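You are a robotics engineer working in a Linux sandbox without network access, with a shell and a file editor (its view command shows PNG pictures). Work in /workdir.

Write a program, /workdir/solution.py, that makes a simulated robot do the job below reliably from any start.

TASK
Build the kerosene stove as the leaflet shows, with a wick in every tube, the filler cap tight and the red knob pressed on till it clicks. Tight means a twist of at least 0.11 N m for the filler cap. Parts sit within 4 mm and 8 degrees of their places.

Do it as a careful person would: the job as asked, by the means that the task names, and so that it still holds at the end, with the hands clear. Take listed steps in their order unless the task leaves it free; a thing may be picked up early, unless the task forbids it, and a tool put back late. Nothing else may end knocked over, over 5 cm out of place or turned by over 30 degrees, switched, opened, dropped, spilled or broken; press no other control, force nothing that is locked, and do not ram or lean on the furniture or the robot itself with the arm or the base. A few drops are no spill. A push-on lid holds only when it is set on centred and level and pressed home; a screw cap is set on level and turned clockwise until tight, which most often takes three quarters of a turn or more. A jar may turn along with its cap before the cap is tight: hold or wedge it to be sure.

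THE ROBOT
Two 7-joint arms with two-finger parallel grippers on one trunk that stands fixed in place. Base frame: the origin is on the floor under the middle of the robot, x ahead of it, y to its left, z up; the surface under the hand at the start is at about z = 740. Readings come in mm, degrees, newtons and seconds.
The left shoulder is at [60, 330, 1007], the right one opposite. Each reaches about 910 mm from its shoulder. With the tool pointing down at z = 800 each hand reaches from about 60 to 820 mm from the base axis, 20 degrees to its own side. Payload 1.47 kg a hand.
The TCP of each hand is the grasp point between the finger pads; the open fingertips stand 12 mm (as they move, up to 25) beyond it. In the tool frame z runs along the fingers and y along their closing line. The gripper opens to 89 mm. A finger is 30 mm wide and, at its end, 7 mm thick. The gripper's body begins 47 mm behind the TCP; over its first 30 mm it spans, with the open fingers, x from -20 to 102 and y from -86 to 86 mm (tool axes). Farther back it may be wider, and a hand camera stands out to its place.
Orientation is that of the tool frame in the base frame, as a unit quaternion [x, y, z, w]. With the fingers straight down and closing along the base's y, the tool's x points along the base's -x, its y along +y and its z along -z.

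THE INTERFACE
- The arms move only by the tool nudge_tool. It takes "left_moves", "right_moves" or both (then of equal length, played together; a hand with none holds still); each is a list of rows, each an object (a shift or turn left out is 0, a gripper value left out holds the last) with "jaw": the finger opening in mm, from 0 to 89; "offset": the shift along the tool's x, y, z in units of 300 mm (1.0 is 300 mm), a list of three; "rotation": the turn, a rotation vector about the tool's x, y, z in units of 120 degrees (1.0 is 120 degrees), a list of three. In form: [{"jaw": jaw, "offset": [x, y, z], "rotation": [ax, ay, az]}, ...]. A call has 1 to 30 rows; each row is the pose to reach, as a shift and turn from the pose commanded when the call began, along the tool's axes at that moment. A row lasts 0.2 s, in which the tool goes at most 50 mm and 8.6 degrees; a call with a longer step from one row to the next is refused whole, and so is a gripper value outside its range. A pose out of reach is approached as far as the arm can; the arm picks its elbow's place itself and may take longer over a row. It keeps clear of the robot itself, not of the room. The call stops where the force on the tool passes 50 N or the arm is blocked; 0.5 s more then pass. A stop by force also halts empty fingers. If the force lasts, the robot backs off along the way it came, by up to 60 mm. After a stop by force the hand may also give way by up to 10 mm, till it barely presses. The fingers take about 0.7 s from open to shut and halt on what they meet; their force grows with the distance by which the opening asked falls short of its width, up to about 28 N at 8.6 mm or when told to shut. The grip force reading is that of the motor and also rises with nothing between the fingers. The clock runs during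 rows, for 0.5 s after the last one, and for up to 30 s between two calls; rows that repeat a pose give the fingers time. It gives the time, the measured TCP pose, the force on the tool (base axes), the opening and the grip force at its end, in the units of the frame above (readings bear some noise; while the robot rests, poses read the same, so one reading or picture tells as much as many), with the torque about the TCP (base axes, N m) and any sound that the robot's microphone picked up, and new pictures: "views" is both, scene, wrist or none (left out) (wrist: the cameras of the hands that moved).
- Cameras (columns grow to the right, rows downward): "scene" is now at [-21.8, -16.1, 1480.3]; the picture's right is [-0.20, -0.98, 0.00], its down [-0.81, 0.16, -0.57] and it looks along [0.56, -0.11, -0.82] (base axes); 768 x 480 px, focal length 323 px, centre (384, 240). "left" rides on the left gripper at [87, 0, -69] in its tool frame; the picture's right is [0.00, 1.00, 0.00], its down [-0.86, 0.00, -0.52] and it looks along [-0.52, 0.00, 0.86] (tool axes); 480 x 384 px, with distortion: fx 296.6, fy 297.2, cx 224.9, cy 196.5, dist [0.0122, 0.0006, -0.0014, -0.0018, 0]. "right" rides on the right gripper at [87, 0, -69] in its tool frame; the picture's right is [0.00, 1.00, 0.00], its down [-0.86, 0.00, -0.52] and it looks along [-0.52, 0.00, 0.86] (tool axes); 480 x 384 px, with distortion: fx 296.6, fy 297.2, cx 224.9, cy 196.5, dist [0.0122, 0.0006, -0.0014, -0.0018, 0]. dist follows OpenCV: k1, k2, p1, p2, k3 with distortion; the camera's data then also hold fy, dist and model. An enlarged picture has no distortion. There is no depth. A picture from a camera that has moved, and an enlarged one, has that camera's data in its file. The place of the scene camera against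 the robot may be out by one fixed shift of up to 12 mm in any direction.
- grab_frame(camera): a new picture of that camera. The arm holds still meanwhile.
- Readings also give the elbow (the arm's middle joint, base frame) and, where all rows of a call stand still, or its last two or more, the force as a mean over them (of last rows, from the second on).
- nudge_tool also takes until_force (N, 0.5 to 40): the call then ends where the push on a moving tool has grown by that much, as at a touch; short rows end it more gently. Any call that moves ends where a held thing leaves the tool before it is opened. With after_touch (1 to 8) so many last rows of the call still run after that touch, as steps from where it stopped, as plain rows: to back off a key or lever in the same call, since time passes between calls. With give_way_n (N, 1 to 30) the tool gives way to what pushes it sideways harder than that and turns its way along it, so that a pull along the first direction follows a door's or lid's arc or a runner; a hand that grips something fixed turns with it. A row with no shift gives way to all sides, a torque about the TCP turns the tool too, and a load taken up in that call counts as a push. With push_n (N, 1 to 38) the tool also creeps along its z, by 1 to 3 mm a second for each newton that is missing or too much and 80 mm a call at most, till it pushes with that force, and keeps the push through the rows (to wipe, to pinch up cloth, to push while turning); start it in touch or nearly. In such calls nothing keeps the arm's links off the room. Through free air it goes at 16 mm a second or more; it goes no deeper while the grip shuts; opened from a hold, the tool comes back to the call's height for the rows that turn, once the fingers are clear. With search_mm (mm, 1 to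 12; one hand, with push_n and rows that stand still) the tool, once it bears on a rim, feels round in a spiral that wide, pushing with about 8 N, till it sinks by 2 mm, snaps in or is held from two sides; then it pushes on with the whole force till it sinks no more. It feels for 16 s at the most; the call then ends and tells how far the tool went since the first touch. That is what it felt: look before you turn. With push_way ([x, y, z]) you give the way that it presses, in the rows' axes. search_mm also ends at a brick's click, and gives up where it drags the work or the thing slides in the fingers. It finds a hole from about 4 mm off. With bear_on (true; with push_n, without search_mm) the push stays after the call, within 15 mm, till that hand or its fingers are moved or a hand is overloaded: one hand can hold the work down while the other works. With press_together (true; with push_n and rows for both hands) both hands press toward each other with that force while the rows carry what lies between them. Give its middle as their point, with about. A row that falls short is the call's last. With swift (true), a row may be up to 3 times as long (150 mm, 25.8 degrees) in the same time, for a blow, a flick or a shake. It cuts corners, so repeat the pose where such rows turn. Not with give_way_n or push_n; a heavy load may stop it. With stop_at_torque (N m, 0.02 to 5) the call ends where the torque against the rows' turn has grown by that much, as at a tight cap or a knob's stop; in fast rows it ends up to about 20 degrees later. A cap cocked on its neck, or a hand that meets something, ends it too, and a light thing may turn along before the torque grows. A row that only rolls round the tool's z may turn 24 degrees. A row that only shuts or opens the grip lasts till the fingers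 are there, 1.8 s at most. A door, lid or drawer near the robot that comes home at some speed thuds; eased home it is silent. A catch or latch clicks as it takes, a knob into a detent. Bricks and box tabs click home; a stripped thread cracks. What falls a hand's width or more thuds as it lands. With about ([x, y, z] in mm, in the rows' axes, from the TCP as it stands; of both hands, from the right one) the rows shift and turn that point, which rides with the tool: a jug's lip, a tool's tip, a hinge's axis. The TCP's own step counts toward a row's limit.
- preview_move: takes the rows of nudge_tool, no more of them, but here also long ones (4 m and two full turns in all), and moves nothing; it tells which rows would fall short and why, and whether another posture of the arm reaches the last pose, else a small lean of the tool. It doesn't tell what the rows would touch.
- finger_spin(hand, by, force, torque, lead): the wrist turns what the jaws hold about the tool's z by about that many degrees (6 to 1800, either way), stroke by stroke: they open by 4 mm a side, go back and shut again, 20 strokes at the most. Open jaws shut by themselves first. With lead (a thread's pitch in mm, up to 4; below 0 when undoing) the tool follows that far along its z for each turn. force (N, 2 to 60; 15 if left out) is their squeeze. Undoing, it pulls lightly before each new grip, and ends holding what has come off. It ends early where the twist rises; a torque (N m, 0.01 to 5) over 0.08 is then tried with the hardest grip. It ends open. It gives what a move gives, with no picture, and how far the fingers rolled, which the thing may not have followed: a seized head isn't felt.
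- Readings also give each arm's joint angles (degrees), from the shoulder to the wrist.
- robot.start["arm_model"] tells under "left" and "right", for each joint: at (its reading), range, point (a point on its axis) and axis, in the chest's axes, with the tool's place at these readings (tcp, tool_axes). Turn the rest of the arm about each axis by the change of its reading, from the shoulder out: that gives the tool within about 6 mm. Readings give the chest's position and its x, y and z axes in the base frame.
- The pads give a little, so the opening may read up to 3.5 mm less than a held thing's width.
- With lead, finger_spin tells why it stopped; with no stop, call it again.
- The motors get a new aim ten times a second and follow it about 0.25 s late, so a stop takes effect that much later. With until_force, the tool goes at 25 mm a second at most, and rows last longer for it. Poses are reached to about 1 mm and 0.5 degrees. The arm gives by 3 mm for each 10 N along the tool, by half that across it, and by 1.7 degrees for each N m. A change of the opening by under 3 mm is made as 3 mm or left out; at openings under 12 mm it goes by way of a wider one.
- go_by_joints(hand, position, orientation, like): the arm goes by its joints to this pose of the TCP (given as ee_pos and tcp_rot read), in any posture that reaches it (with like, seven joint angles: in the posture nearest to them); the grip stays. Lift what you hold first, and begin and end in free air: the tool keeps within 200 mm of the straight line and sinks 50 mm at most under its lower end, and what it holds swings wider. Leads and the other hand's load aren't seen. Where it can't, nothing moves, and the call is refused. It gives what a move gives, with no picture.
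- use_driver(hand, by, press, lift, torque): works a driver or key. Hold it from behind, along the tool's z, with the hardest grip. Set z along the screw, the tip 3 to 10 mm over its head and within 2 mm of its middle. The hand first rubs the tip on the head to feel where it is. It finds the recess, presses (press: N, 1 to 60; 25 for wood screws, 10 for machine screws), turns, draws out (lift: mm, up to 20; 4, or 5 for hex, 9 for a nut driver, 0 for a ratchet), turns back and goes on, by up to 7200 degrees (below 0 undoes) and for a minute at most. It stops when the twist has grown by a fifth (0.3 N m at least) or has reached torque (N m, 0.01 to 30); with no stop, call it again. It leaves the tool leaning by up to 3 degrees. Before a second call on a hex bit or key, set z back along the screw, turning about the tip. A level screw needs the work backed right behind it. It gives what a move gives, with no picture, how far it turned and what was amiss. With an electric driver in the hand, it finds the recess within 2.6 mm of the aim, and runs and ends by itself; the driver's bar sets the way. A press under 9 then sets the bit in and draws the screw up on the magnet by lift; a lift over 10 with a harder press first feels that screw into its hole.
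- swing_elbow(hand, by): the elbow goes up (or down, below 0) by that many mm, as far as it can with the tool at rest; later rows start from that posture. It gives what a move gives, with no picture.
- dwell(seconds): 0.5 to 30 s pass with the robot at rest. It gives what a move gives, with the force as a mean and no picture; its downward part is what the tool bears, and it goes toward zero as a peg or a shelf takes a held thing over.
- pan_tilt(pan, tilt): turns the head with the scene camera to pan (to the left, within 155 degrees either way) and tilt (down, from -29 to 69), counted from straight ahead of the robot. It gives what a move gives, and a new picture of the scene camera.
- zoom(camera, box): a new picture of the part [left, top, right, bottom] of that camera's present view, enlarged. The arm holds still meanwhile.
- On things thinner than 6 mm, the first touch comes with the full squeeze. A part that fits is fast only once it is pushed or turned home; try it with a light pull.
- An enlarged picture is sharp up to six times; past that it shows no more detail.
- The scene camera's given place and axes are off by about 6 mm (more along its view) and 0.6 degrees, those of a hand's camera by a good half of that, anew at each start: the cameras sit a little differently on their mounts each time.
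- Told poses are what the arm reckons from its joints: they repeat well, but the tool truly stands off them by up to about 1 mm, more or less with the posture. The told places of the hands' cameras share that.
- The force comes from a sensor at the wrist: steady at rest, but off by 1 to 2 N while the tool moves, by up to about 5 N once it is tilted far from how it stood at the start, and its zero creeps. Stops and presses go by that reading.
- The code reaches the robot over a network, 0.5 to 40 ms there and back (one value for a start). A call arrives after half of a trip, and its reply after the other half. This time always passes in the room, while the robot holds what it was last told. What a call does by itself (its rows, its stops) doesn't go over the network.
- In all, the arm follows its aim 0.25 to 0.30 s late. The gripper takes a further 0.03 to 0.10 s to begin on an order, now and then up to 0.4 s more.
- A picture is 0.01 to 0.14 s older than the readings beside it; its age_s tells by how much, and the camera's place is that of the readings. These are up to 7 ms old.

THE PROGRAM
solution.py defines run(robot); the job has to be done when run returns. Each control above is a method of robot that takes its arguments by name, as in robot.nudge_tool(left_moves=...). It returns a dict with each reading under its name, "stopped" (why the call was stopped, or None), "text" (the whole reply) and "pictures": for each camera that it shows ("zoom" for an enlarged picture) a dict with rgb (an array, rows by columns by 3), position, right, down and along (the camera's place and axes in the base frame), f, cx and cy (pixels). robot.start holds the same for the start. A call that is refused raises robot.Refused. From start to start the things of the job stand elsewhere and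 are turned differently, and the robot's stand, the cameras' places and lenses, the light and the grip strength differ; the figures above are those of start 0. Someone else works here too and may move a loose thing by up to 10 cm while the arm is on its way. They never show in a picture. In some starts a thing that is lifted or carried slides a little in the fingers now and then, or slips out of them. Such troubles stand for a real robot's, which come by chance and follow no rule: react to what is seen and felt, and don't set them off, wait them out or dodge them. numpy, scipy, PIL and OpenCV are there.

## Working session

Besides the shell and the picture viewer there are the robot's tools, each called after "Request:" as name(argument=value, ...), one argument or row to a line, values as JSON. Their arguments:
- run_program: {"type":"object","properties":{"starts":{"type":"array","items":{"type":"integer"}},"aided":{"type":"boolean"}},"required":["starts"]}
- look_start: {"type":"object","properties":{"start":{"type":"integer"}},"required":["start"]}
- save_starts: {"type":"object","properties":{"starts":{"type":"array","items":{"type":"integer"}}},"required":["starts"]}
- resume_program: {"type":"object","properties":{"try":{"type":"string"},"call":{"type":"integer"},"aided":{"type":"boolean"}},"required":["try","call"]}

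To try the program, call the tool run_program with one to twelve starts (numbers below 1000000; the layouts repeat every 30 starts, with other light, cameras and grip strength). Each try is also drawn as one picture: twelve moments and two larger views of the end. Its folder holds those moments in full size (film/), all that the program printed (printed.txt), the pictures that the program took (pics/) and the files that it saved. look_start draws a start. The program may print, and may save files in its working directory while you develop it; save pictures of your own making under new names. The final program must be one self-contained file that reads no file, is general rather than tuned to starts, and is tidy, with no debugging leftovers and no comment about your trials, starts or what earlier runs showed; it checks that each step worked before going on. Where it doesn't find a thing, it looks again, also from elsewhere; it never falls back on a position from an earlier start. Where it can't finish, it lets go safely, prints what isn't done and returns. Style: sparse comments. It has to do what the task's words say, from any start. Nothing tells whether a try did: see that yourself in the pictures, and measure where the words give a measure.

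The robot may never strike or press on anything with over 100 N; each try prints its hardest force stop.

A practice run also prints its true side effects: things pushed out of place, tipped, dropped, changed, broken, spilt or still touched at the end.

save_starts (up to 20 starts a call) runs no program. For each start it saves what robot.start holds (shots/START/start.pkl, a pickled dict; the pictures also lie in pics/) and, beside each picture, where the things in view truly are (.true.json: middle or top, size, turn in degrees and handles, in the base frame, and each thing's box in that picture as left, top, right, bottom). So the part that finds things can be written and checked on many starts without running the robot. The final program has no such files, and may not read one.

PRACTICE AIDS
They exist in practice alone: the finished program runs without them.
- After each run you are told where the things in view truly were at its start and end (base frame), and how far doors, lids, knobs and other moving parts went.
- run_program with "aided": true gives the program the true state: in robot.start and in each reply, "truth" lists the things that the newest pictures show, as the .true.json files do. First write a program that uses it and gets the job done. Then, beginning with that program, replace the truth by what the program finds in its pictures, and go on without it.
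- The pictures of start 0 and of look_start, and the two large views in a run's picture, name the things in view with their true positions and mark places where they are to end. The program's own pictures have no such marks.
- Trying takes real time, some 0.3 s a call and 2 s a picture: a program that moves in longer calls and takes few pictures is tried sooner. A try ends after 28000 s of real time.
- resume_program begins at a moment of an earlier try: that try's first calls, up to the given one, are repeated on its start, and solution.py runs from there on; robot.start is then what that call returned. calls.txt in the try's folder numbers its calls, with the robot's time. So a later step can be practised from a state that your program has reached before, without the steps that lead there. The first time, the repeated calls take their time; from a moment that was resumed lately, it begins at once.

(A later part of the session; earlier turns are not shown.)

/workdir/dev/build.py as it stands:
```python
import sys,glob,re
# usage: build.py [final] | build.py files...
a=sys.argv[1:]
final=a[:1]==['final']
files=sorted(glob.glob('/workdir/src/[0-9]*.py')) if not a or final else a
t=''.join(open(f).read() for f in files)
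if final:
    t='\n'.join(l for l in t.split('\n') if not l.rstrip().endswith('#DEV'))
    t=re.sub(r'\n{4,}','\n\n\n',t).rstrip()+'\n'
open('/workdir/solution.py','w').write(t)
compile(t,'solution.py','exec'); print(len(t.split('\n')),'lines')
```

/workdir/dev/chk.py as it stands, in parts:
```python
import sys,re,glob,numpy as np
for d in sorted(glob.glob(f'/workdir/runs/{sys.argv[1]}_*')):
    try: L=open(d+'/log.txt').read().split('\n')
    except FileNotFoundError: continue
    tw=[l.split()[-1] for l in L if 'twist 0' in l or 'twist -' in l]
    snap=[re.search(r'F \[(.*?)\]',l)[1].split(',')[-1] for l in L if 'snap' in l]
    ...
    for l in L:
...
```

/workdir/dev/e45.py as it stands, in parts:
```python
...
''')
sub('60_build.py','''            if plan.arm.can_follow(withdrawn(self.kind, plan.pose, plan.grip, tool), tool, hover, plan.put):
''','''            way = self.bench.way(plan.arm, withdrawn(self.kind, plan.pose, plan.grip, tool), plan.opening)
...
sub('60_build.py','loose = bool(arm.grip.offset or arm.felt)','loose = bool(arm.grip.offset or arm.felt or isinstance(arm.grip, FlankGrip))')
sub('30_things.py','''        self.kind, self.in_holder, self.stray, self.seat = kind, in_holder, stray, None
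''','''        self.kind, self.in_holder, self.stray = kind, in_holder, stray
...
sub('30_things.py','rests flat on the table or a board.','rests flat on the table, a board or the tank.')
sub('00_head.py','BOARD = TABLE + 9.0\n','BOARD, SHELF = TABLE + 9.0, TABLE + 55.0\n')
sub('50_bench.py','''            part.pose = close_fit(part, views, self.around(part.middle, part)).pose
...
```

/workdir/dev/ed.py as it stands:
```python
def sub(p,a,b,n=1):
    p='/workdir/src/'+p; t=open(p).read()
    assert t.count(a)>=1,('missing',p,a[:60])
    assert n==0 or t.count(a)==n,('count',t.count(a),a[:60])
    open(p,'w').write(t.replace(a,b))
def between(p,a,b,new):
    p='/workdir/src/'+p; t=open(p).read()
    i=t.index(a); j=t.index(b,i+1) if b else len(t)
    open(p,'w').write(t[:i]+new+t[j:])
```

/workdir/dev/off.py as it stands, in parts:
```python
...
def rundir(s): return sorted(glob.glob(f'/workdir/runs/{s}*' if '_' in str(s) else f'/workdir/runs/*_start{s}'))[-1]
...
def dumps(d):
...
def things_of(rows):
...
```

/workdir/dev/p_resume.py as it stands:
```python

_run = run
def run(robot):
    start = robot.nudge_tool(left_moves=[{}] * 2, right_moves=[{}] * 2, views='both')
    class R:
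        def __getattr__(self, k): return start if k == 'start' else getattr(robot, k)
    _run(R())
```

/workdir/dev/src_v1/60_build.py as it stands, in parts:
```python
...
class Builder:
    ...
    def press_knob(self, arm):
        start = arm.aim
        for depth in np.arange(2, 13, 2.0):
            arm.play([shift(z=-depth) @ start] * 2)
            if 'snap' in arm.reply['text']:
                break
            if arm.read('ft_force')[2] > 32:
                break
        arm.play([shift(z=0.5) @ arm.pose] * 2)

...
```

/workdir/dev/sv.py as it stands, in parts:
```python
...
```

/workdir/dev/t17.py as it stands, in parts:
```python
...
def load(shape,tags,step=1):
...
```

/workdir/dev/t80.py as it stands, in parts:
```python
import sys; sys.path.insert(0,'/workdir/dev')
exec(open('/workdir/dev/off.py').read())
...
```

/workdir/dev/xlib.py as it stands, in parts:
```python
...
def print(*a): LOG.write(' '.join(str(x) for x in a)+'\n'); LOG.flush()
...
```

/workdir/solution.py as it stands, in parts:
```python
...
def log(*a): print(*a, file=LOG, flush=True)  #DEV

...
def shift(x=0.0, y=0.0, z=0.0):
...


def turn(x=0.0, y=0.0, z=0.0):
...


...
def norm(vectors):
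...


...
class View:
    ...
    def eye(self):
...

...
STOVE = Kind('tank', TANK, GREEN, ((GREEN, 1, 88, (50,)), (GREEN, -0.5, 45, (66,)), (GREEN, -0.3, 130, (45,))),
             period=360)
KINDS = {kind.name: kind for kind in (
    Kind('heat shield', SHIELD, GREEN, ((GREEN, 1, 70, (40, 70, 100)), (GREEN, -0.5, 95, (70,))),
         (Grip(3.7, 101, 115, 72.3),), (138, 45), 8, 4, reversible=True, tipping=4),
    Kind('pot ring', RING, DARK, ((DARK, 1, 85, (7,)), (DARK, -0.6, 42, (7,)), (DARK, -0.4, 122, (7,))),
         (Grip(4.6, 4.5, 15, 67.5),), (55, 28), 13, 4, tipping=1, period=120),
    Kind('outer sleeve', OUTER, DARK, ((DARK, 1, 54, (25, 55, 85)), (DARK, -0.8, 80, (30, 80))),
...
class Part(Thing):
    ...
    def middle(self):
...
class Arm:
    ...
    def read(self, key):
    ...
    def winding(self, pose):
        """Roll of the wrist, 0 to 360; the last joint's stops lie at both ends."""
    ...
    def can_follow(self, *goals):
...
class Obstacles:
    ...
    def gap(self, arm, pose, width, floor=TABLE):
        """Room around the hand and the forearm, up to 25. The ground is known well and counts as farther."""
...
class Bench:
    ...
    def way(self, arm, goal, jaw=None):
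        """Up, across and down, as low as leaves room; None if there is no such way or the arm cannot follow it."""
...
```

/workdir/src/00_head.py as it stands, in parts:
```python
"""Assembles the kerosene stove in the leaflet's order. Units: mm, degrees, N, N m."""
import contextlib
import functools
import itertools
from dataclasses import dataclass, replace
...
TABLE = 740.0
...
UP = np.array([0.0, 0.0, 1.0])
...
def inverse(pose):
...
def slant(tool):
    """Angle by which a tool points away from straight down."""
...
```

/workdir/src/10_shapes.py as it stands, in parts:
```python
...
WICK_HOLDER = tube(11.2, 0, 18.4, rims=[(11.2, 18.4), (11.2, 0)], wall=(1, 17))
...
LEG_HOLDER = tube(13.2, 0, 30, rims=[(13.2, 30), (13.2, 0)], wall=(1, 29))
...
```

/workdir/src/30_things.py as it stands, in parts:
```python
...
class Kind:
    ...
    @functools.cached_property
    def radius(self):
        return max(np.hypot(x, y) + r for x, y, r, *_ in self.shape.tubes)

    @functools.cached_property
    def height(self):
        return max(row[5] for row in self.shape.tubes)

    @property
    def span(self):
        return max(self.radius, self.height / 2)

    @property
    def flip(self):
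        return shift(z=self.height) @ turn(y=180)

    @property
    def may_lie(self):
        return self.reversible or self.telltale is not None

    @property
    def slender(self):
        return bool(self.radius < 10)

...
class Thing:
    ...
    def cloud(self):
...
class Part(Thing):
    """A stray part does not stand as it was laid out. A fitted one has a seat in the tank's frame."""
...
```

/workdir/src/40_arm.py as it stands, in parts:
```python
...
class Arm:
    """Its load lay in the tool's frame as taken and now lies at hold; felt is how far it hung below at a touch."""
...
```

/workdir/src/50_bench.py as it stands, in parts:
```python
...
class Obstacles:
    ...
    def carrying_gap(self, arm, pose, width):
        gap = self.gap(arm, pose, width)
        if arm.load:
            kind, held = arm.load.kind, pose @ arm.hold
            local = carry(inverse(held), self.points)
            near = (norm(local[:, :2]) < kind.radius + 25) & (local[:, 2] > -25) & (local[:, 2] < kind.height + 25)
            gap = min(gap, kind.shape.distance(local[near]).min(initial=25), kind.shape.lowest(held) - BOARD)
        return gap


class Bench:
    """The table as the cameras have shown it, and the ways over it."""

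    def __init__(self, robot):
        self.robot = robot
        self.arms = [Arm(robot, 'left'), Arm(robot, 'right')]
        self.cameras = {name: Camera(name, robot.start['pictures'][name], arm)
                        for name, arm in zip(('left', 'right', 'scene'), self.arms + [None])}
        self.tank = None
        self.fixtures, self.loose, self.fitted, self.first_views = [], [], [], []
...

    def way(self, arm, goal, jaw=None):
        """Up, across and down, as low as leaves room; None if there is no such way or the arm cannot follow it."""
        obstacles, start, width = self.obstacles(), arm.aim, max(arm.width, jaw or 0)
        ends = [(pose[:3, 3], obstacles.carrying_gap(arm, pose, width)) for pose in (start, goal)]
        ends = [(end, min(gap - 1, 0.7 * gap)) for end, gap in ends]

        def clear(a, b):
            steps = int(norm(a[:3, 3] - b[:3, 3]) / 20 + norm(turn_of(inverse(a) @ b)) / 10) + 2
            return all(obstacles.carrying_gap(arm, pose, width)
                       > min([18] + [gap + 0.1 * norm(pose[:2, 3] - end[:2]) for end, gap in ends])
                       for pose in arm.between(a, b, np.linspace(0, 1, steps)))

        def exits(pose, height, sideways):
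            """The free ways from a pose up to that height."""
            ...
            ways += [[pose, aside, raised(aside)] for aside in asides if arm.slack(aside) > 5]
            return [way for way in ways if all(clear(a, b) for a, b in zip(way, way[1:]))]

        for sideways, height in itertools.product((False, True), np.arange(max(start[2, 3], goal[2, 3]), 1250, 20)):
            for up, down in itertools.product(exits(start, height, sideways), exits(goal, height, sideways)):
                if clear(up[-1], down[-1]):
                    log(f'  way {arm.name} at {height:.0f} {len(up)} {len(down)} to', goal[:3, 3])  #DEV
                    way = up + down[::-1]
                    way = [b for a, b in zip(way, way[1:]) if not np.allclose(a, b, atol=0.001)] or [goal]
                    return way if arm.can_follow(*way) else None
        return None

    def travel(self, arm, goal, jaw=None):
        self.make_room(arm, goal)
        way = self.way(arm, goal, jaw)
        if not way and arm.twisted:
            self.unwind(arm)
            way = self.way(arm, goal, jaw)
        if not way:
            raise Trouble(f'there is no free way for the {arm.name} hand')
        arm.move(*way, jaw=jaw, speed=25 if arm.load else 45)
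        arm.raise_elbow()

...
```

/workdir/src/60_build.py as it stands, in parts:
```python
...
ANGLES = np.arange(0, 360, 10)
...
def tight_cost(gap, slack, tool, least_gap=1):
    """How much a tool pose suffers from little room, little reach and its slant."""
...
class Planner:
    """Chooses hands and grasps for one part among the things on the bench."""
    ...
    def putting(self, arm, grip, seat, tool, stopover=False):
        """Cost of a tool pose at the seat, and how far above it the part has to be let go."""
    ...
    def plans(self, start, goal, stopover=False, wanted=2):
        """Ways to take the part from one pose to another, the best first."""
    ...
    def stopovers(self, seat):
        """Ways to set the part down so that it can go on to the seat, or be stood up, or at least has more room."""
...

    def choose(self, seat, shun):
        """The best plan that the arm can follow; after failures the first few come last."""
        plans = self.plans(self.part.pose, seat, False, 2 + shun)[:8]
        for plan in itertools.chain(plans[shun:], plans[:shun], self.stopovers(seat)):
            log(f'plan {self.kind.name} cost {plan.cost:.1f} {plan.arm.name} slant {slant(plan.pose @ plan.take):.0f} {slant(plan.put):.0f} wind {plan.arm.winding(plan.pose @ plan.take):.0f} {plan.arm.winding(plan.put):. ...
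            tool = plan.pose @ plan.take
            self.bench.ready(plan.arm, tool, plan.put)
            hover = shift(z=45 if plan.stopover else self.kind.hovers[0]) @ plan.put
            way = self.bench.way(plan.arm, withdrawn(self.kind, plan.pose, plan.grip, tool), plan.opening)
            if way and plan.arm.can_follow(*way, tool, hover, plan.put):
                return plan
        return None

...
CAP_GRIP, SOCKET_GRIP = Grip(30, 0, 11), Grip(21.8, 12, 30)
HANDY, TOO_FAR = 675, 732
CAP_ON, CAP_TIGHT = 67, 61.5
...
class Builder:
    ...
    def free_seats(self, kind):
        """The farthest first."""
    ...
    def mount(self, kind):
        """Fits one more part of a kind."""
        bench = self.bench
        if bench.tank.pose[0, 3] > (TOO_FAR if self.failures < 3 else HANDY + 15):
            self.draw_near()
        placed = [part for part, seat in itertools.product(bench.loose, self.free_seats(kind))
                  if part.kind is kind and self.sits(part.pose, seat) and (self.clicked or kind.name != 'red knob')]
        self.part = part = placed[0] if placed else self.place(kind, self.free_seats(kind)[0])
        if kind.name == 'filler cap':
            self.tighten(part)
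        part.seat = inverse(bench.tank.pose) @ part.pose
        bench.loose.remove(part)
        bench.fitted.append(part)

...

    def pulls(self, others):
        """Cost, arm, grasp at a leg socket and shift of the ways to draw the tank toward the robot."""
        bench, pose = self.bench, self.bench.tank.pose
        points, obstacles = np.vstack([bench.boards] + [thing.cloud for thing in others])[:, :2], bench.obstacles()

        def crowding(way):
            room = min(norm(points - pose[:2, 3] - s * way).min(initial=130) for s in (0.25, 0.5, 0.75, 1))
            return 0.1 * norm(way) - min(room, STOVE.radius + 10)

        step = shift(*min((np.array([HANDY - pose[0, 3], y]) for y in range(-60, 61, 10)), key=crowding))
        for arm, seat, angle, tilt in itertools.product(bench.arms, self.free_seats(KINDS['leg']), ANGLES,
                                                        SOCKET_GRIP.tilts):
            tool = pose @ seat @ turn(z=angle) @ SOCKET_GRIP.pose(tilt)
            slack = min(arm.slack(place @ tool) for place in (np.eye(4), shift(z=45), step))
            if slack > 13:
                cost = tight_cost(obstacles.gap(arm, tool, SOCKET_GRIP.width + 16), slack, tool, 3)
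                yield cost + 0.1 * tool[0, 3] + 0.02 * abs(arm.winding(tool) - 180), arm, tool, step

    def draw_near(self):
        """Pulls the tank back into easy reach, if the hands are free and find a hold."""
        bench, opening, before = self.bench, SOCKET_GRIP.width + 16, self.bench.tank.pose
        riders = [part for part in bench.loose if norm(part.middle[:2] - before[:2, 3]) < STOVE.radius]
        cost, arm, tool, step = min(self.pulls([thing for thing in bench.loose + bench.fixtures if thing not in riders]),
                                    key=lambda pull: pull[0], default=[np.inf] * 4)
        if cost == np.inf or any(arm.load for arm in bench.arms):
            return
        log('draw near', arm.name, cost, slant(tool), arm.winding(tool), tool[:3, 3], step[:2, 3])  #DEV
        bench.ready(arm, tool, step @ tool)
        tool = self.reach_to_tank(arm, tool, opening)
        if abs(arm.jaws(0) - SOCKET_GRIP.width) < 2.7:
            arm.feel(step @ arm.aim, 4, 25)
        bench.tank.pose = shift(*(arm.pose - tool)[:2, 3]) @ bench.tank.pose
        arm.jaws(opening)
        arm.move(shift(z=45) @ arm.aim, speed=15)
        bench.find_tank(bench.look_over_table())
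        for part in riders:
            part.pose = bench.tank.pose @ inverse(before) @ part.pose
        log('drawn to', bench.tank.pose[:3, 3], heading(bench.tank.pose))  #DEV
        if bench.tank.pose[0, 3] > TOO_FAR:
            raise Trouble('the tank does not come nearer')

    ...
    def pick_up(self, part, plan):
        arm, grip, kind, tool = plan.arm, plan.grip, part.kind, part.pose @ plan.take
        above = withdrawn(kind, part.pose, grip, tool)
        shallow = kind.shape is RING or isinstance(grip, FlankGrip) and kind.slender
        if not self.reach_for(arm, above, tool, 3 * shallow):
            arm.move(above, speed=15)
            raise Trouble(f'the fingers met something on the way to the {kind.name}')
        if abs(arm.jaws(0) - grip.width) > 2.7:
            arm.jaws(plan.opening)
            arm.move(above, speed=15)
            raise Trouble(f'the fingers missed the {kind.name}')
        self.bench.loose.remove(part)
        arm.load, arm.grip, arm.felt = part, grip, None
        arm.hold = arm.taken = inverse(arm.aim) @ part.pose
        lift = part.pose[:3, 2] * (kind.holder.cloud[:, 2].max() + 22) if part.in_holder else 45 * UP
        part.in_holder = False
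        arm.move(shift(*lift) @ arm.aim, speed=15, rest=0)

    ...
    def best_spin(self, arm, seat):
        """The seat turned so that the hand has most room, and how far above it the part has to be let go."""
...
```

```bash
cd /workdir; python3 - <<'E'
import sys
sys.path.insert(0,'/workdir/dev')
from ed import *
sub('60_build.py','HANDY, TOO_FAR = 675, 732','HANDY, TOO_FAR = 675, 735')
sub('60_build.py','''        if bench.tank.pose[0, 3] > (TOO_FAR if self.failures < 3 else HANDY + 15):
            self.draw_near()
''','''        farthest = HANDY + 15 if self.failures in (2, 4) else TOO_FAR
        if bench.tank.pose[0, 3] > farthest and not any(arm.load for arm in bench.arms):
            self.draw_near()
''')
between('60_build.py','    def pulls(self, others):','        log(\'draw near\'','''    def pulls(self, riders):
        """Cost, arm, grasp at a leg socket and shift of the ways to draw the tank toward the robot."""
        bench, pose, obstacles = self.bench, self.bench.tank.pose, self.bench.obstacles()
        points = np.vstack([bench.boards, bench.obstacles(bench.tank, *bench.fitted, *riders).points])[:, :2]

        def drawback(way):
            room = min(norm(points - pose[:2, 3] - share * way).min(initial=200) for share in (0.3, 0.65, 1))
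            return 0.15 * (way[0] + abs(way[1])) - min(room, STOVE.radius + 10)

        ways = itertools.product((HANDY - pose[0, 3]) * np.array([1, 0.8, 0.6]), range(-50, 51, 10))
        step, sockets = shift(*min(map(np.array, ways), key=drawback)), self.free_seats(KINDS['leg'])
        for arm, socket, angle, tilt in itertools.product(bench.arms, sockets, ANGLES, SOCKET_GRIP.tilts):
            tool = pose @ socket @ turn(z=angle) @ SOCKET_GRIP.pose(tilt)
            slack = min(arm.slack(place @ tool) for place in (np.eye(4), shift(z=45), step))
            if slack > 13:
                cost = tight_cost(obstacles.gap(arm, tool, SOCKET_GRIP.width + 16), slack, tool, 3)
                yield cost + 0.1 * tool[0, 3] + 0.02 * abs(arm.winding(tool) - 180), arm, tool, step

    def draw_near(self):
        """Pulls the tank into easy reach, if a hand finds a hold."""
        bench, opening, before = self.bench, SOCKET_GRIP.width + 16, self.bench.tank.pose
        riders = [part for part in bench.loose if norm(part.middle[:2] - before[:2, 3]) < STOVE.radius]
        cost, arm, tool, step = min(self.pulls(riders), key=lambda pull: pull[0], default=[np.inf] * 4)
        if cost == np.inf:
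            return
''')
E
cat > dev/p_farA.py <<'E'
TOO_FAR = 2000
E
cat > dev/p_farB.py <<'E'
_mount = Builder.mount
def mount(self, kind):
    global TOO_FAR
    legs = sum(p.kind.name == 'leg' for p in self.bench.fitted)
    wicks = sum(p.kind.name == 'wick' for p in self.bench.fitted)
    TOO_FAR = 705 if (legs == 1 if int(self.bench.robot.start['left_gripper_force'] * 10) % 2 or True else wicks == 5) else 2000
    return _mount(self, kind)
Builder.mount = mount
E
python3 dev/build.py src/*.py dev/p_farA.py dev/p_resume.py; awk 'length>120 && !/DEV/' solution.py; python3 -c "import ast;ast.parse(open('solution.py').read())"
```

```text
2526 lines
```

Request:
resume_program(
  try="053_start279",
  call=131,
)

```text
start 279: the program ran to its end; ended at 1709 s after 920 calls; force stops 0; side effects: none; picture: runs/055_start279/film.png
truly, at the start (base frame, mm): stove tank middle [723.0, 12.0, 790.0], turned -90.0 degrees; wick middle [552.0, 411.0, 776.0], turned -93.0 degrees; wick middle [550.0, 371.0, 776.0], turned -93.0 degrees; wick middle [547.0, 331.0, 776.0], turned -93.0 degrees; wick middle [545.0, 291.0, 776.0], turned -93.0 degrees; wick middle [543.0, 251.0, 776.0], turned -93.0 degrees; wick middle [594.0, 408.0, 776.0], turned -93.0 degrees; wick middle [592.0, 368.0, 776.0], turned -93.0 degrees; wick middle [589.0, 328.0, 776.0], turned -93.0 degrees; wick middle [587.0, 288.0, 776.0], turned -93.0 degrees; wick middle [584.0, 248.0, 776.0], turned -93.0 degrees; inner sleeve middle [855.0, -164.0, 788.0], turned -53.0 degrees; outer sleeve middle [563.0, -367.0, 799.0], turned -161.0 degrees; heat shield middle [756.0, -390.0, 806.0], turned 25.0 degrees; flame spreader middle [712.0, -214.0, 762.0], turned 147.0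 degrees; stove leg middle [550.0, -180.0, 818.0], turned -90.0 degrees
truly, at the end (base frame, mm): stove tank middle [685.0, 5.0, 790.0], turned -68.0 degrees; wick middle [644.0, -12.0, 838.0], turned -121.0 degrees; wick middle [662.0, -33.0, 838.0], turned -121.0 degrees; wick middle [689.0, -39.0, 838.0], turned -131.0 degrees; wick middle [714.0, -28.0, 838.0], turned -54.0 degrees; wick middle [727.0, -5.0, 838.0], turned -133.0 degrees; wick middle [642.0, 15.0, 838.0], turned -121.0 degrees; wick middle [657.0, 38.0, 838.0], turned -117.0 degrees; wick middle [682.0, 49.0, 838.0], turned -112.0 degrees; wick middle [708.0, 43.0, 838.0], turned -101.0 degrees; wick middle [726.0, 22.0, 838.0], turned -71.0 degrees; inner sleeve middle [685.0, 5.0, 853.0], turned 10.0 degrees; outer sleeve middle [685.0, 5.0, 853.0], turned -141.0 degrees; heat shield middle [684.0, 5.0, 852.0], turned 67.0 degrees; flame spreader middle [685.0, 6.0, 901.0], turned 149.0 degrees; stove leg middle [610.0, 64.0, 864.0], turned -68.0 degrees
Trying again: no hand can turn the filler cap.
Trying again: no hand can turn the filler cap.
Trying again: there is no free way for the right hand.
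Trying again: there is no free way for the right hand.
Trying again: there is no free way for the right hand.
Trying again: there is no free way for the right hand.
The stove is built.
```

```bash
cd /workdir; f=runs/055_start279/log.txt; n=$(grep -n "draw near" $f | head -1 | cut -d: -f1); sed -n "$n,+22p" $f | cut -c1-200 | grep -v preview; echo ......; grep -n "====\|TROUBLE\|draw\|^stroke" $f | cut -c1-150 | head -40; n=$(grep -n "no free way" $f | head -1 | cut -d: -f1); sed -n "$((n-12)),$((n+2))p" $f | cut -c1-330
```

```text
draw near left 73.9612254176545 11.999979267000924 182.60916442993312 [717.53  65.54 833.98] [-93.99   0.  ]
  way left at 1150 2 2 to [717.53  65.54 878.98]
    play28 t 532.0 l [717.3, 66.0, 878.8] y161 l12 F [-0.2, 0.0, 0.2] Tz 0.01 w 37.5 q [12, 44, 14, 71, -13, 53, 10] b53 e [-0.2  0.5 -0.2] 
  fit17 tank q 0.80 [('l', 658, 0.81)] at [769.23 -18.87 739.56] d [ 0.24 -1.68 -0.44] rot [-0.  0. -0.] lean 0.0 sd [0.27 0.3  0.2  0.   0.  ]
  fit18 tank q 0.72 [('s', 1102, 0.72)] at [770.04 -17.61 740.14] d [0.81 1.25 0.14] rot [-0.   0.   0.1] lean 0.0 sd [0.64 1.16 0.81 0.   0.  ]
    play5 t 534.1 l [718.0, 64.3, 879.3] y161 l12 F [-0.2, 0.1, 0.0] Tz 0.0 w 37.5 q [12, 45, 15, 70, -13, 53, 9] b53 e [0.2 0.4 0.3] 
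    play11 t 536.8 l [717.8, 64.1, 833.8] y161 l12 F [-0.2, 0.2, 0.3] Tz 0.01 w 37.5 q [12, 48, 14, 73, -14, 48, 10] b47 e [-0.   0.2 -0.2] 
    play3 t 538.2 l [718.3, 64.6, 834.0] y160 l12 F [0.1, 2.1, 0.6] Tz -0.06 w 20.5 q [12, 48, 14, 73, -14, 48, 10] b47 e [0.5 0.7 0. ] 
    play26 t 543.9 l [625.3, 64.2, 833.9] y161 l12 F [4.2, -0.5, 0.2] Tz 0.19 w 21.6 q [12, 31, 14, 101, -14, 36, 16] b35 e [ 1.5  0.3 -0.1] 
    play3 t 545.3 l [623.9, 64.0, 833.6] y161 l12 F [-0.2, 0.1, 0.2] Tz 0.01 w 37.5 q [12, 31, 14, 102, -14, 36, 16] b35 e [ 0.1  0.1 -0.4] 
    play7 t 547.2 l [623.9, 63.9, 878.6] y161 l12 F [0.0, -0.4, 0.1] Tz 0.02 w 37.5 q [11, 27, 16, 100, -12, 42, 14] b41 e [ 0.1  0.  -0.4] 
  way left at 1150 2 2 to [ 330.  370. 1150.]
    play28 t 553.5 l [330.1, 370.1, 1150.0] y-90 l0 F [0.0, 0.1, 0.1] Tz 0.01 w 37.5 q [-12, -36, 2, 118, 1, 97, 79] b82 e [0.1 0.1 0. ] 
  find tank 0.05144559328216163 877
  find tank 0.18561084793292962 284
tank [(0.69, 0.64)]
drawn to [699.18  -3.27 740.  ] -163.84235820342835
stroke left 30.99999999999997 195.65371479497202 40
  way left at 1150 2 2 to [762.16 -67.2  880.62]
    play28 t 561.8 l [762.5, -66.8, 880.1] y166 l31 F [-0.2, 0.0, 0.2] Tz 0.01 w 40.5 q [21, 58, 18, 55, -35, 41, 35] b36 e [ 0.3  0.4 -0.5] 
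......
5:==== None go 0 t 237 cpu 0
104:==== red knob go 0 t 372 cpu 25
147:==== filler cap go 0 t 415 cpu 29
184:TROUBLE no hand can turn the filler cap 
185:==== filler cap go 1 t 455 cpu 34
210:TROUBLE no hand can turn the filler cap 
211:==== filler cap go 2 t 494 cpu 35
230:draw near left 73.9612254176545 11.999979267000924 182.60916442993312 [717.53  65.54 833.98] [-93.99   0.  ]
248:drawn to [699.18  -3.27 740.  ] -163.84235820342835
249:stroke left 30.99999999999997 195.65371479497202 40
337:==== wick go 0 t 695 cpu 41
372:==== wick go 0 t 729 cpu 45
404:==== wick go 0 t 761 cpu 49
436:==== wick go 0 t 793 cpu 54
469:==== wick go 0 t 827 cpu 59
508:==== wick go 0 t 873 cpu 63
560:==== wick go 0 t 939 cpu 69
594:==== wick go 0 t 973 cpu 73
627:==== wick go 0 t 1007 cpu 77
659:==== wick go 0 t 1042 cpu 83
692:==== inner sleeve go 0 t 1076 cpu 88
739:==== flame spreader go 0 t 1124 cpu 94
773:==== outer sleeve go 0 t 1155 cpu 98
813:==== heat shield go 0 t 1198 cpu 106
853:==== leg go 0 t 1239 cpu 112
867:TROUBLE there is no free way for the right hand 
868:==== leg go 1 t 1255 cpu 120
878:TROUBLE there is no free way for the right hand 
879:==== leg go 2 t 1273 cpu 121
945:draw near left 67.21143658480462 21.99998603841908 160.52240183887747 [629.72  64.22 835.33] [-26.39   0.  ]
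961:drawn to [685.36   1.03 740.  ] -158.14323317978432
977:TROUBLE there is no free way for the right hand 
978:==== leg go 3 t 1428 cpu 155
986:TROUBLE there is no free way for the right hand 
987:==== leg go 4 t 1444 cpu 157
1073:==== leg go 0 t 1574 cpu 187
1105:==== leg go 0 t 1608 cpu 192
1139:==== pot ring go 0 t 1649 cpu 198
  way right at 959 2 2 to [ 639.25 -184.48  937.09]
   preview every row is in reach
   preview every row is in reach
  way right at 959 2 2 to [ 639.25 -184.48  937.09]
   preview every row is in reach
    play11 t 1246.1 r [638.3, -184.9, 936.7] y-100 l31 F [0.1, 0.5, -0.5] Tz 0.0 w 30.0 q [-22, 23, 32, 102, 22, 51, -87] b41 e [-0.9 -0.4 -0.4] 
  fit132 refit q 0.64 [('r', 111, 0.61), ('s', 144, 0.64)] at [ 640.74 -180.85  748.99] d [0.29 0.37 0.64] rot [ 0.1  0.2 -0. ] lean 0.0 sd [0.39 0.4  0.2  0.07 0.08]
    play3 t 1247.7 r [640.0, -185.2, 937.9] y-100 l31 F [0.1, 0.6, -0.8] Tz 0.01 w 30.0 q [-22, 23, 31, 101, 22, 52, -87] b42 e [-0.  -0.8  0.2] 
    play15 t 1251.3 r [639.4, -185.0, 873.1] y-100 l31 F [0.2, 0.2, -0.3] Tz 0.01 w 30.0 q [-21, 28, 31, 104, 22, 43, -90] b35 e [-0.7 -0.5 -0.6] 
    play3 t 1252.8 r [639.4, -185.0, 873.2] y-100 l31 F [0.3, 0.3, -0.3] Tz 0.01 w 14.0 q [-21, 28, 31, 104, 22, 43, -90] b35 e [-0.7 -0.5 -0.5] 
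    play6 t 1254.6 r [639.5, -184.8, 925.8] y-100 l31 F [0.2, 0.4, -1.1] Tz 0.0 w 14.0 q [-22, 24, 31, 102, 22, 50, -87] b40 e [-0.6 -0.4  0.1] 
spin cost 16.6 rise 0.0 spin 100
TROUBLE there is no free way for the right hand 
==== leg go 1 t 1255 cpu 120
    play3 t 1260.1 l [329.8, 370.0, 1149.9] y-90 l0 F [-0.2, 0.6, -0.4] Tz 0.0 w 29.7 q [-9, -36, 0, 118, 0, 97, 81] b82 e [ 0.3  0.2 -0.2] 
```

```bash
cd /workdir; f=runs/055_start279/log.txt; sed -n '853,858p;868,880p;961,1075p' $f | grep -n "plan\|spin\|TROUBLE\|====\|lowered\|way " | cut -c1-170; cat > dev/t81.py <<'E'
import sys; sys.path.insert(0,'/workdir/dev')
exec(open('/workdir/dev/off.py').read())
log=lambda *a:None
class R:
    start=pickle.load(open('/workdir/shots/9/start.pkl','rb'))
    Refused=KeyError
Arm.can_follow=lambda *a:True
D=[n for t,n in dumps(rundir('055_start279')) if t=='bench']
n=[n for n in D if len(n['fitted'])>=16][0]
def setup(x,y,h):
    B=Builder(R()); b=B.bench
    for a in b.arms: a.aim=a.home
    b.tank=Part(STOVE,shift(x,y,TABLE)@turn(z=h)); b.boards=n['boards']
    b.loose,b.fitted,b.fixtures=(things_of(n[g]) for g in ('loose','fitted','fixtures'))
    return B,b
if __name__=='__main__':
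    print([(r[0],r[1][:3,3].round()) for r in n['loose']])
    b0=setup(0,0,0)[1]
    for x,y,h in eval(sys.argv[1]):
        B,b=setup(x,y,h); kind=KINDS['leg']
        b.loose=[p for p in b.loose if p.kind is not kind]
        holders=sorted([t for t in b.fixtures if t.pose[1,3]<-150 and t.shape is WICK_HOLDER],key=lambda t:-t.pose[0,3])
        for t in holders: t.shape=LEG_HOLDER; b.loose.append(Part(kind,t.pose,in_holder=True))
        part=[p for p in b.loose if p.kind is kind][0]; seat=B.free_seats(kind)[0]
        out=[]
        for plan in Planner(b,part).plans(part.pose,b.tank.pose@seat,False,4)[:4]:
            arm=plan.arm; arm.aim=shift(z=52)@plan.pose@plan.take; arm.load,arm.grip,arm.hold=part,plan.grip,inverse(plan.take); b.loose.remove(part)
            Arm.width=14.0
            s,rise=B.best_spin(arm,seat); t0=time.time()
            w=b.way(arm,shift(z=45)@b.tank.pose@s@plan.take)
            out.append((arm.name[0],round(plan.cost),round(slant(plan.put)),w and len(w),round(time.time()-t0,1)))
            arm.load=None; arm.aim=arm.home; b.loose.append(part)
        print(x,y,h,out,flush=True)
E
python3 dev/t81.py "[(699,-3,-164),(723,12,180),(735,12,180),(715,-20,180),(715,50,180),(683,43,-175),(700,0,180)]"
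```

```text
1:==== leg go 0 t 1239 cpu 112
2:plan leg cost 22.3 right slant 31 31 wind 246 180 open 30 level 96 stopover False cpu 115
3:  way right at 959 2 2 to [ 639.25 -184.48  937.09]
6:  way right at 959 2 2 to [ 639.25 -184.48  937.09]
7:==== leg go 1 t 1255 cpu 120
10:  way right at 1150 2 2 to [ 330. -370. 1150.]
16:spin cost 16.5 rise 0.0 spin 100
17:TROUBLE there is no free way for the right hand 
18:==== leg go 2 t 1273 cpu 121
19:  way right at 1150 2 2 to [517.75  55.94 909.74]
21:plan leg cost 22.5 right slant 31 31 wind 140 175 open 30 level 96 stopover False cpu 150
22:  way right at 1150 2 2 to [513.86  50.06 928.64]
25:  way right at 1150 2 2 to [513.86  50.06 928.64]
35:spin cost 12.6 rise 0.0 spin 180
36:TROUBLE there is no free way for the right hand 
37:==== leg go 3 t 1428 cpu 155
39:  way right at 1150 2 2 to [ 330. -370. 1150.]
44:spin cost 14.3 rise 0.0 spin 180
45:TROUBLE there is no free way for the right hand 
46:==== leg go 4 t 1444 cpu 157
47:  way right at 1150 2 2 to [529.04 -83.84 909.74]
49:  way right at 1150 2 2 to [529.04 -83.84 909.74]
56:  way right at 1150 2 2 to [ 330. -370. 1150.]
61:  way right at 1150 2 2 to [ 457.29  -30.81 1107.78]
67:  way right at 1129 2 2 to [ 562.9   -66.64 1129.21]
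70:  way right at 1129 2 2 to [ 549.25 -177.08 1107.78]
73:  way right at 1150 2 2 to [ 330. -370. 1150.]
81:  way right at 1150 2 2 to [ 459.06  -30.   1106.71]
85:  way right at 1128 2 2 to [ 564.67  -65.85 1128.14]
88:  way right at 1128 2 2 to [ 550.99 -176.3  1106.71]
91:  way right at 1150 2 2 to [ 330. -370. 1150.]
98:plan leg cost 26.0 right slant 39 39 wind 122 175 open 30 level 96 stopover False cpu 182
99:  way right at 1150 2 2 to [528.47 -84.95 928.5 ]
102:  way right at 1150 2 2 to [528.47 -84.95 928.5 ]
112:spin cost 17.6 rise 0.0 spin 210
113:  way right at 1065 2 2 to [771.69  37.07 964.58]
125:lowered to 1.2 peck 0 off [ 0.63 -0.01]
132:==== leg go 0 t 1574 cpu 187
133:plan leg cost 6.2 right slant 0 0 wind 114 61 open 30 level 96 stopover False cpu 189
134:  way right at 985 2 2 to [ 594.9  -180.48  932.71]
[('pot ring', array([737., 322., 748.])), ('leg', array([ 550., -181.,  749.])), ('leg', array([ 595., -181.,  748.]))]
699 -3 -164 [('r', 21, 31, None, 4.0), ('l', 27, 31, 3, 0.2), ('r', 28, 31, None, 3.7), ('r', 28, 39, 3, 0.3)]
723 12 180 [('r', 32, 46, 3, 0.3), ('r', 34, 39, 3, 0.6), ('r', 38, 46, 3, 0.3), ('l', 39, 46, 3, 0.3)]
735 12 180 [('r', 35, 46, 3, 0.3), ('l', 39, 46, 3, 0.2), ('r', 40, 46, 3, 0.3), ('l', 42, 39, 4, 1.7)]
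715 -20 180 [('r', 23, 31, 3, 0.5), ('r', 29, 39, 3, 0.2), ('r', 30, 31, 3, 0.5), ('r', 31, 46, 3, 0.2)]
715 50 180 [('l', 27, 31, 4, 1.9), ('l', 33, 31, 4, 1.9), ('l', 34, 39, 3, 0.3), ('r', 35, 46, 3, 0.3)]
683 43 -175 [('l', 21, 31, 3, 0.3), ('r', 24, 31, 3, 0.6), ('l', 27, 31, 3, 0.3), ('r', 29, 39, 3, 0.3)]
700 0 180 [('r', 21, 31, 3, 0.6), ('r', 27, 39, 3, 0.3), ('r', 28, 31, 3, 0.6), ('l', 28, 31, 4, 1.5)]
```

```bash
cd /workdir; python3 - <<'E'
t=open('/workdir/dev/t81.py').read()
t=t.replace("""            s,rise=B.best_spin(arm,seat); t0=time.time()
""","""            s,rise=B.best_spin(arm,seat); t0=time.time()
            P=Planner(b,part); print(arm.name,round(slant(plan.put)),[(sp,round(c),(w:=b.way(arm,shift(z=45)@b.tank.pose@seat@turn(z=sp)@plan.take)) and len(w)) for sp in range(0,360,10) if (c:=P.putting(arm,arm.grip,b.tank.pose@seat@turn(z=sp),b.tank.pose@seat@turn(z=sp)@plan.take)[0])<1e9])
""").replace("False,4)[:4]","False,4)[:3]")
open('/workdir/dev/t82.py','w').write(t)
E
python3 dev/t82.py "[(699,-3,-164)]"
```

```text
[('pot ring', array([737., 322., 748.])), ('leg', array([ 550., -181.,  749.])), ('leg', array([ 595., -181.,  748.]))]
right 31 [(190, 17, None), (200, 14, None), (210, 15, None), (220, 16, None), (230, 19, None)]
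left 31 [(130, 22, 4), (140, 22, 4), (150, 16, 3), (160, 14, 3), (170, 13, 3), (180, 13, 4), (190, 14, 4), (200, 16, 4)]
right 31 [(190, 16, None), (200, 13, None), (210, 14, None), (220, 15, None), (230, 18, None)]
699 -3 -164 [('r', 21, 31, None, 23.8), ('l', 27, 31, 3, 8.4), ('r', 28, 31, None, 21.4)]
```

```bash
cd /workdir; python3 - <<'E'
import sys,re
sys.path.insert(0,'/workdir/dev')
from ed import *
p='/workdir/src/50_bench.py'; t=open(p).read()
i=t.index('    def way(self, arm, goal, jaw=None):'); j=t.index('    def travel(self')
old=t[i:j]
new_way='''    def way(self, arm, goal, jaw=None):
        """A free way that the arm can follow, or None."""
        way = self.obstacles().route(arm, goal, max(arm.width, jaw or 0))
        return way if way and arm.can_follow(*way) else None

'''
route=(old.replace('def way(self, arm, goal, jaw=None):','def route(self, arm, goal, width):')
 .replace('None if there is no such way or the arm cannot follow it.','None if there is no such way.')
 .replace('obstacles, start, width = self.obstacles(), arm.aim, max(arm.width, jaw or 0)','start = arm.aim')
 .replace('obstacles.carrying_gap','self.carrying_gap')
 .replace('''                    way = [b for a, b in zip(way, way[1:]) if not np.allclose(a, b, atol=0.001)] or [goal]
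                    return way if arm.can_follow(*way) else None
''','''                    return [b for a, b in zip(way, way[1:]) if not np.allclose(a, b, atol=0.001)] or [goal]
'''))
t=t[:i]+new_way+t[j:]
t=t.replace('''        return gap


class Bench:''','''        return gap

'''+route+'''
class Bench:''')
open(p,'w').write(t)
sub('00_head.py','import contextlib\n','import contextlib\nimport copy\n')
sub('60_build.py','''    def choose(self, seat, shun):
        """The best plan that the arm can follow; after failures the first few come last."""
        plans = self.plans(self.part.pose, seat, False, 2 + shun)[:8]
        for plan in itertools.chain(plans[shun:], plans[:shun], self.stopovers(seat)):
''','''    def can_carry(self, plan):
        """Whether a free way leads from the grasp to the seat."""
        arm = copy.copy(plan.arm)
        arm.aim, arm.load, arm.hold = shift(*self.part.lift) @ plan.pose @ plan.take, self.part, inverse(plan.take)
        return bool(self.obstacles.route(arm, shift(z=self.kind.hovers[0]) @ plan.put, plan.grip.width))

    def choose(self, seat, shun):
        """The best plan that the arm can follow; after failures the first few come last."""
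        plans = self.plans(self.part.pose, seat, False, 3 + shun)[:8]
        plans = plans[shun:] + plans[:shun]
        for plan in itertools.chain(filter(self.can_carry, plans), plans, self.stopovers(seat)):
''')
sub('60_build.py','''        lift = part.pose[:3, 2] * (kind.holder.cloud[:, 2].max() + 22) if part.in_holder else 45 * UP
        part.in_holder = False
''','''        lift, part.in_holder = part.lift, False
''')
sub('30_things.py','''    @property
    def tipping(self):
''','''    @property
    def lift(self):
        """The shift that takes it clear of its holder or the ground."""
        return self.pose[:3, 2] * (self.kind.holder.cloud[:, 2].max() + 22) if self.in_holder else 45 * UP

    @property
    def tipping(self):
''')
E
sed -n 36,75p src/50_bench.py; python3 dev/build.py src/*.py dev/p_farB.py; awk 'length>120 && !/DEV/' solution.py; python3 -c "import ast;ast.parse(open('solution.py').read())"
```

```text
            local = carry(inverse(held), self.points)
            near = (norm(local[:, :2]) < kind.radius + 25) & (local[:, 2] > -25) & (local[:, 2] < kind.height + 25)
            gap = min(gap, kind.shape.distance(local[near]).min(initial=25), kind.shape.lowest(held) - BOARD)
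        return gap

    def route(self, arm, goal, width):
        """Up, across and down, as low as leaves room; None if there is no such way."""
        start = arm.aim
        ends = [(pose[:3, 3], self.carrying_gap(arm, pose, width)) for pose in (start, goal)]
        ends = [(end, min(gap - 1, 0.7 * gap)) for end, gap in ends]

        def clear(a, b):
            steps = int(norm(a[:3, 3] - b[:3, 3]) / 20 + norm(turn_of(inverse(a) @ b)) / 10) + 2
            return all(self.carrying_gap(arm, pose, width)
                       > min([18] + [gap + 0.1 * norm(pose[:2, 3] - end[:2]) for end, gap in ends])
                       for pose in arm.between(a, b, np.linspace(0, 1, steps)))

        def exits(pose, height, sideways):
            """The free ways from a pose up to that height."""
            def raised(low, back=0):
                return arm.within_reach(shift(*polar(-back, arm.bearing(low[:3, 3])), height - low[2, 3]) @ low)

            ways = [[pose, raised(pose)]] + [[pose, raised(pose), raised(pose, 80)]] * sideways
            asides = [shift(*polar(110, angle)) @ pose for angle in range(0, 360, 45) if sideways]
            ways += [[pose, aside, raised(aside)] for aside in asides if arm.slack(aside) > 5]
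            return [way for way in ways if all(clear(a, b) for a, b in zip(way, way[1:]))]

        for sideways, height in itertools.product((False, True), np.arange(max(start[2, 3], goal[2, 3]), 1250, 20)):
            for up, down in itertools.product(exits(start, height, sideways), exits(goal, height, sideways)):
                if clear(up[-1], down[-1]):
                    log(f'  way {arm.name} at {height:.0f} {len(up)} {len(down)} to', goal[:3, 3])  #DEV
                    way = up + down[::-1]
                    return [b for a, b in zip(way, way[1:]) if not np.allclose(a, b, atol=0.001)] or [goal]
        return None


class Bench:
    """The table as the cameras have shown it, and the ways over it."""

    def __init__(self, robot):
2542 lines
    TOO_FAR = 705 if (legs == 1 if int(self.bench.robot.start['left_gripper_force'] * 10) % 2 or True else wicks == 5) else 2000
```

Request:
run_program(
  starts=[309,339],
)

```text
start 309: the program ran to its end; ended at 1317 s after 818 calls; force stops 0; side effects: none; picture: runs/056_start309/film.png
truly, at the start (base frame, mm): stove tank middle [723.0, 12.0, 790.0], turned -90.0 degrees; wick middle [552.0, 411.0, 776.0], turned -93.0 degrees; wick middle [550.0, 371.0, 776.0], turned -93.0 degrees; wick middle [547.0, 331.0, 776.0], turned -93.0 degrees; wick middle [545.0, 291.0, 776.0], turned -93.0 degrees; wick middle [542.0, 251.0, 776.0], turned -93.0 degrees; wick middle [594.0, 408.0, 776.0], turned -93.0 degrees; wick middle [592.0, 369.0, 776.0], turned -93.0 degrees; wick middle [589.0, 329.0, 776.0], turned -93.0 degrees; wick middle [587.0, 289.0, 776.0], turned -93.0 degrees; wick middle [584.0, 249.0, 776.0], turned -93.0 degrees; inner sleeve middle [855.0, -164.0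, 788.0], turned -53.0 degrees; outer sleeve middle [563.0, -367.0, 799.0], turned -161.0 degrees; heat shield middle [756.0, -390.0, 806.0], turned 25.0 degrees; flame spreader middle [712.0, -214.0, 762.0], turned 147.0 degrees; stove leg middle [550.0, -180.0, 818.0], turned -90.0 degrees
truly, at the end (base frame, mm): stove tank middle [693.0, 20.0, 790.0], turned -78.0 degrees; wick middle [650.0, 11.0, 838.0], turned -102.0 degrees; wick middle [663.0, -13.0, 838.0], turned -121.0 degrees; wick middle [689.0, -24.0, 838.0], turned -137.0 degrees; wick middle [715.0, -19.0, 838.0], turned -133.0 degrees; wick middle [733.0, 1.0, 838.0], turned -140.0 degrees; wick middle [653.0, 37.0, 838.0], turned -112.0 degrees; wick middle [671.0, 57.0, 838.0], turned -112.0 degrees; wick middle [698.0, 63.0, 838.0], turned -82.0 degrees; wick middle [723.0, 52.0, 838.0], turned -140.0 degrees; wick middle [736.0, 28.0, 838.0], turned -132.0 degrees; outer sleeve middle [693.0, 20.0, 853.0], turned -117.0 degrees; heat shield middle [692.0, 19.0, 852.0], turned 66.0 degrees; flame spreader middle [693.0, 21.0, 901.0], turned 129.0 degrees; stove leg middle [629.0, 91.0, 864.0], turned -68.0 degrees; stove leg middle [663.0, -71.0, 864.0], turned -79.0 degrees
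Trying again: the red knob slipped out of the fingers.
The stove is built.

start 339: the program ran to its end; ended at 1162 s after 713 calls; force stops 0; side effects: none; picture: runs/056_start339/film.png
truly, at the start (base frame, mm): stove tank middle [723.0, 12.0, 790.0], turned -90.0 degrees; wick middle [552.0, 411.0, 776.0], turned -93.0 degrees; wick middle [550.0, 371.0, 776.0], turned -93.0 degrees; wick middle [547.0, 331.0, 776.0], turned -93.0 degrees; wick middle [545.0, 291.0, 776.0], turned -93.0 degrees; wick middle [542.0, 251.0, 776.0], turned -93.0 degrees; wick middle [594.0, 408.0, 776.0], turned -93.0 degrees; wick middle [592.0, 369.0, 776.0], turned -93.0 degrees; wick middle [589.0, 329.0, 776.0], turned -93.0 degrees; wick middle [587.0, 289.0, 776.0], turned -93.0 degrees; wick middle [584.0, 249.0, 776.0], turned -93.0 degrees; inner sleeve middle [855.0, -164.0, 788.0], turned -53.0 degrees; outer sleeve middle [563.0, -367.0, 799.0], turned -161.0 degrees; heat shield middle [756.0, -390.0, 806.0], turned 25.0 degrees; flame spreader middle [712.0, -214.0, 762.0], turned 147.0 degrees; stove leg middle [550.0, -180.0, 818.0], turned -90.0 degrees
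truly, at the end (base frame, mm): stove tank middle [694.0, -2.0, 790.0], turned -101.0 degrees; wick middle [651.0, 7.0, 838.0], turned -138.0 degrees; wick middle [664.0, 30.0, 838.0], turned -133.0 degrees; wick middle [688.0, 42.0, 838.0], turned -129.0 degrees; wick middle [715.0, 37.0, 838.0], turned -125.0 degrees; wick middle [734.0, 17.0, 838.0], turned -164.0 degrees; wick middle [654.0, -20.0, 838.0], turned -144.0 degrees; wick middle [673.0, -40.0, 838.0], turned -144.0 degrees; wick middle [700.0, -45.0, 838.0], turned -101.0 degrees; wick middle [724.0, -34.0, 838.0], turned -162.0 degrees; wick middle [738.0, -9.0, 838.0], turned -154.0 degrees; inner sleeve middle [694.0, -2.0, 853.0], turned -87.0 degrees; outer sleeve middle [694.0, -2.0, 853.0], turned -140.0 degrees; heat shield middle [694.0, -2.0, 852.0], turned 42.0 degrees; flame spreader middle [694.0, -3.0, 901.0], turned 106.0 degrees; stove leg middle [632.0, -74.0, 864.0], turned -91.0 degrees
The stove is built.
```

```bash
cd /workdir; for s in 309 339; do f=runs/056_start$s/log.txt; n=$(grep -n "draw near" $f | head -1 | cut -d: -f1); sed -n "$n,+20p" $f | cut -c1-150 | grep "draw\|play1[0-9]\|find tank"; done; python3 dev/chk.py 056; python3 dev/build.py final; awk 'length>120' solution.py; grep -n "DEV\|truth\|open(\|pickle\| log(" solution.py; python3 -c "import ast;ast.parse(open('solution.py').read())"; cp solution.py dev/final_057.py; cp -r src src_bak_1815
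```

```text
draw near left 71.72402968395616 22.00015468187516 141.3896189056946 [671.02  94.51 835.33] [-46.72   0.  ]
    play11 t 1166.1 l [671.2, 93.3, 835.5] y120 l22 F [0.9, 0.1, 0.6] Tz -0.04 w 37.6 q [2, 35, 18, 98, 8, 32, -50] b30 e [ 0.2 -1.2  0.2] 
    play14 t 1171.3 l [627.7, 94.6, 835.7] y121 l22 F [5.3, 0.8, 1.1] Tz 0.26 w 20.8 q [1, 28, 20, 110, 10, 26, -50] b25 e [3.4 0.1 0.4] 
draw near right 71.67263649015617 21.999845552365684 217.19814533029268 [670.79 -77.3  835.33] [-46.51   0.  ]
    play17 t 994.4 r [670.8, -77.0, 880.9] y-120 l22 F [0.0, 0.5, 0.6] Tz -0.01 w 37.6 q [-6, 34, 30, 95, -3, 37, -40] b36 e [0.  0.3 0.6] 
    play11 t 999.2 r [671.1, -76.6, 835.8] y-120 l22 F [0.1, 0.4, 0.6] Tz 0.01 w 37.6 q [-5, 38, 29, 96, -4, 31, -40] b30 e [0.3 0.7 0.5] 
    play14 t 1004.0 r [629.0, -79.0, 836.1] y-121 l22 F [7.5, 0.9, 0.5] Tz -0.35 w 20.8 q [-7, 31, 31, 108, -2, 25, -39] b25 e [ 4.7 -1.7  0.8] 
  find tank 0.19884582188614824 535
  find tank 0.2502286742031882 260
drawn to [695.69  -1.43 740.  ] 169.00655143785514
309 twist ['0.183'] snap [' 13.9'] wide 0 pecks 0 [('wick', '79', '0.36', [-0.5, -0.8, 0.8])] [] t  329504 
339 twist ['0.338'] snap [' 19.3'] wide 0 pecks 0 [('wick', '41', '0.59', [1.2, -0.4, -2.9]), ('wick', '69', '0.36', [-0.2, -0.3, -0.4]), ('inner sleeve', '100', '0.38', [0.0, -0.7, 1.0])] [] t  265588 
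2461 lines
```

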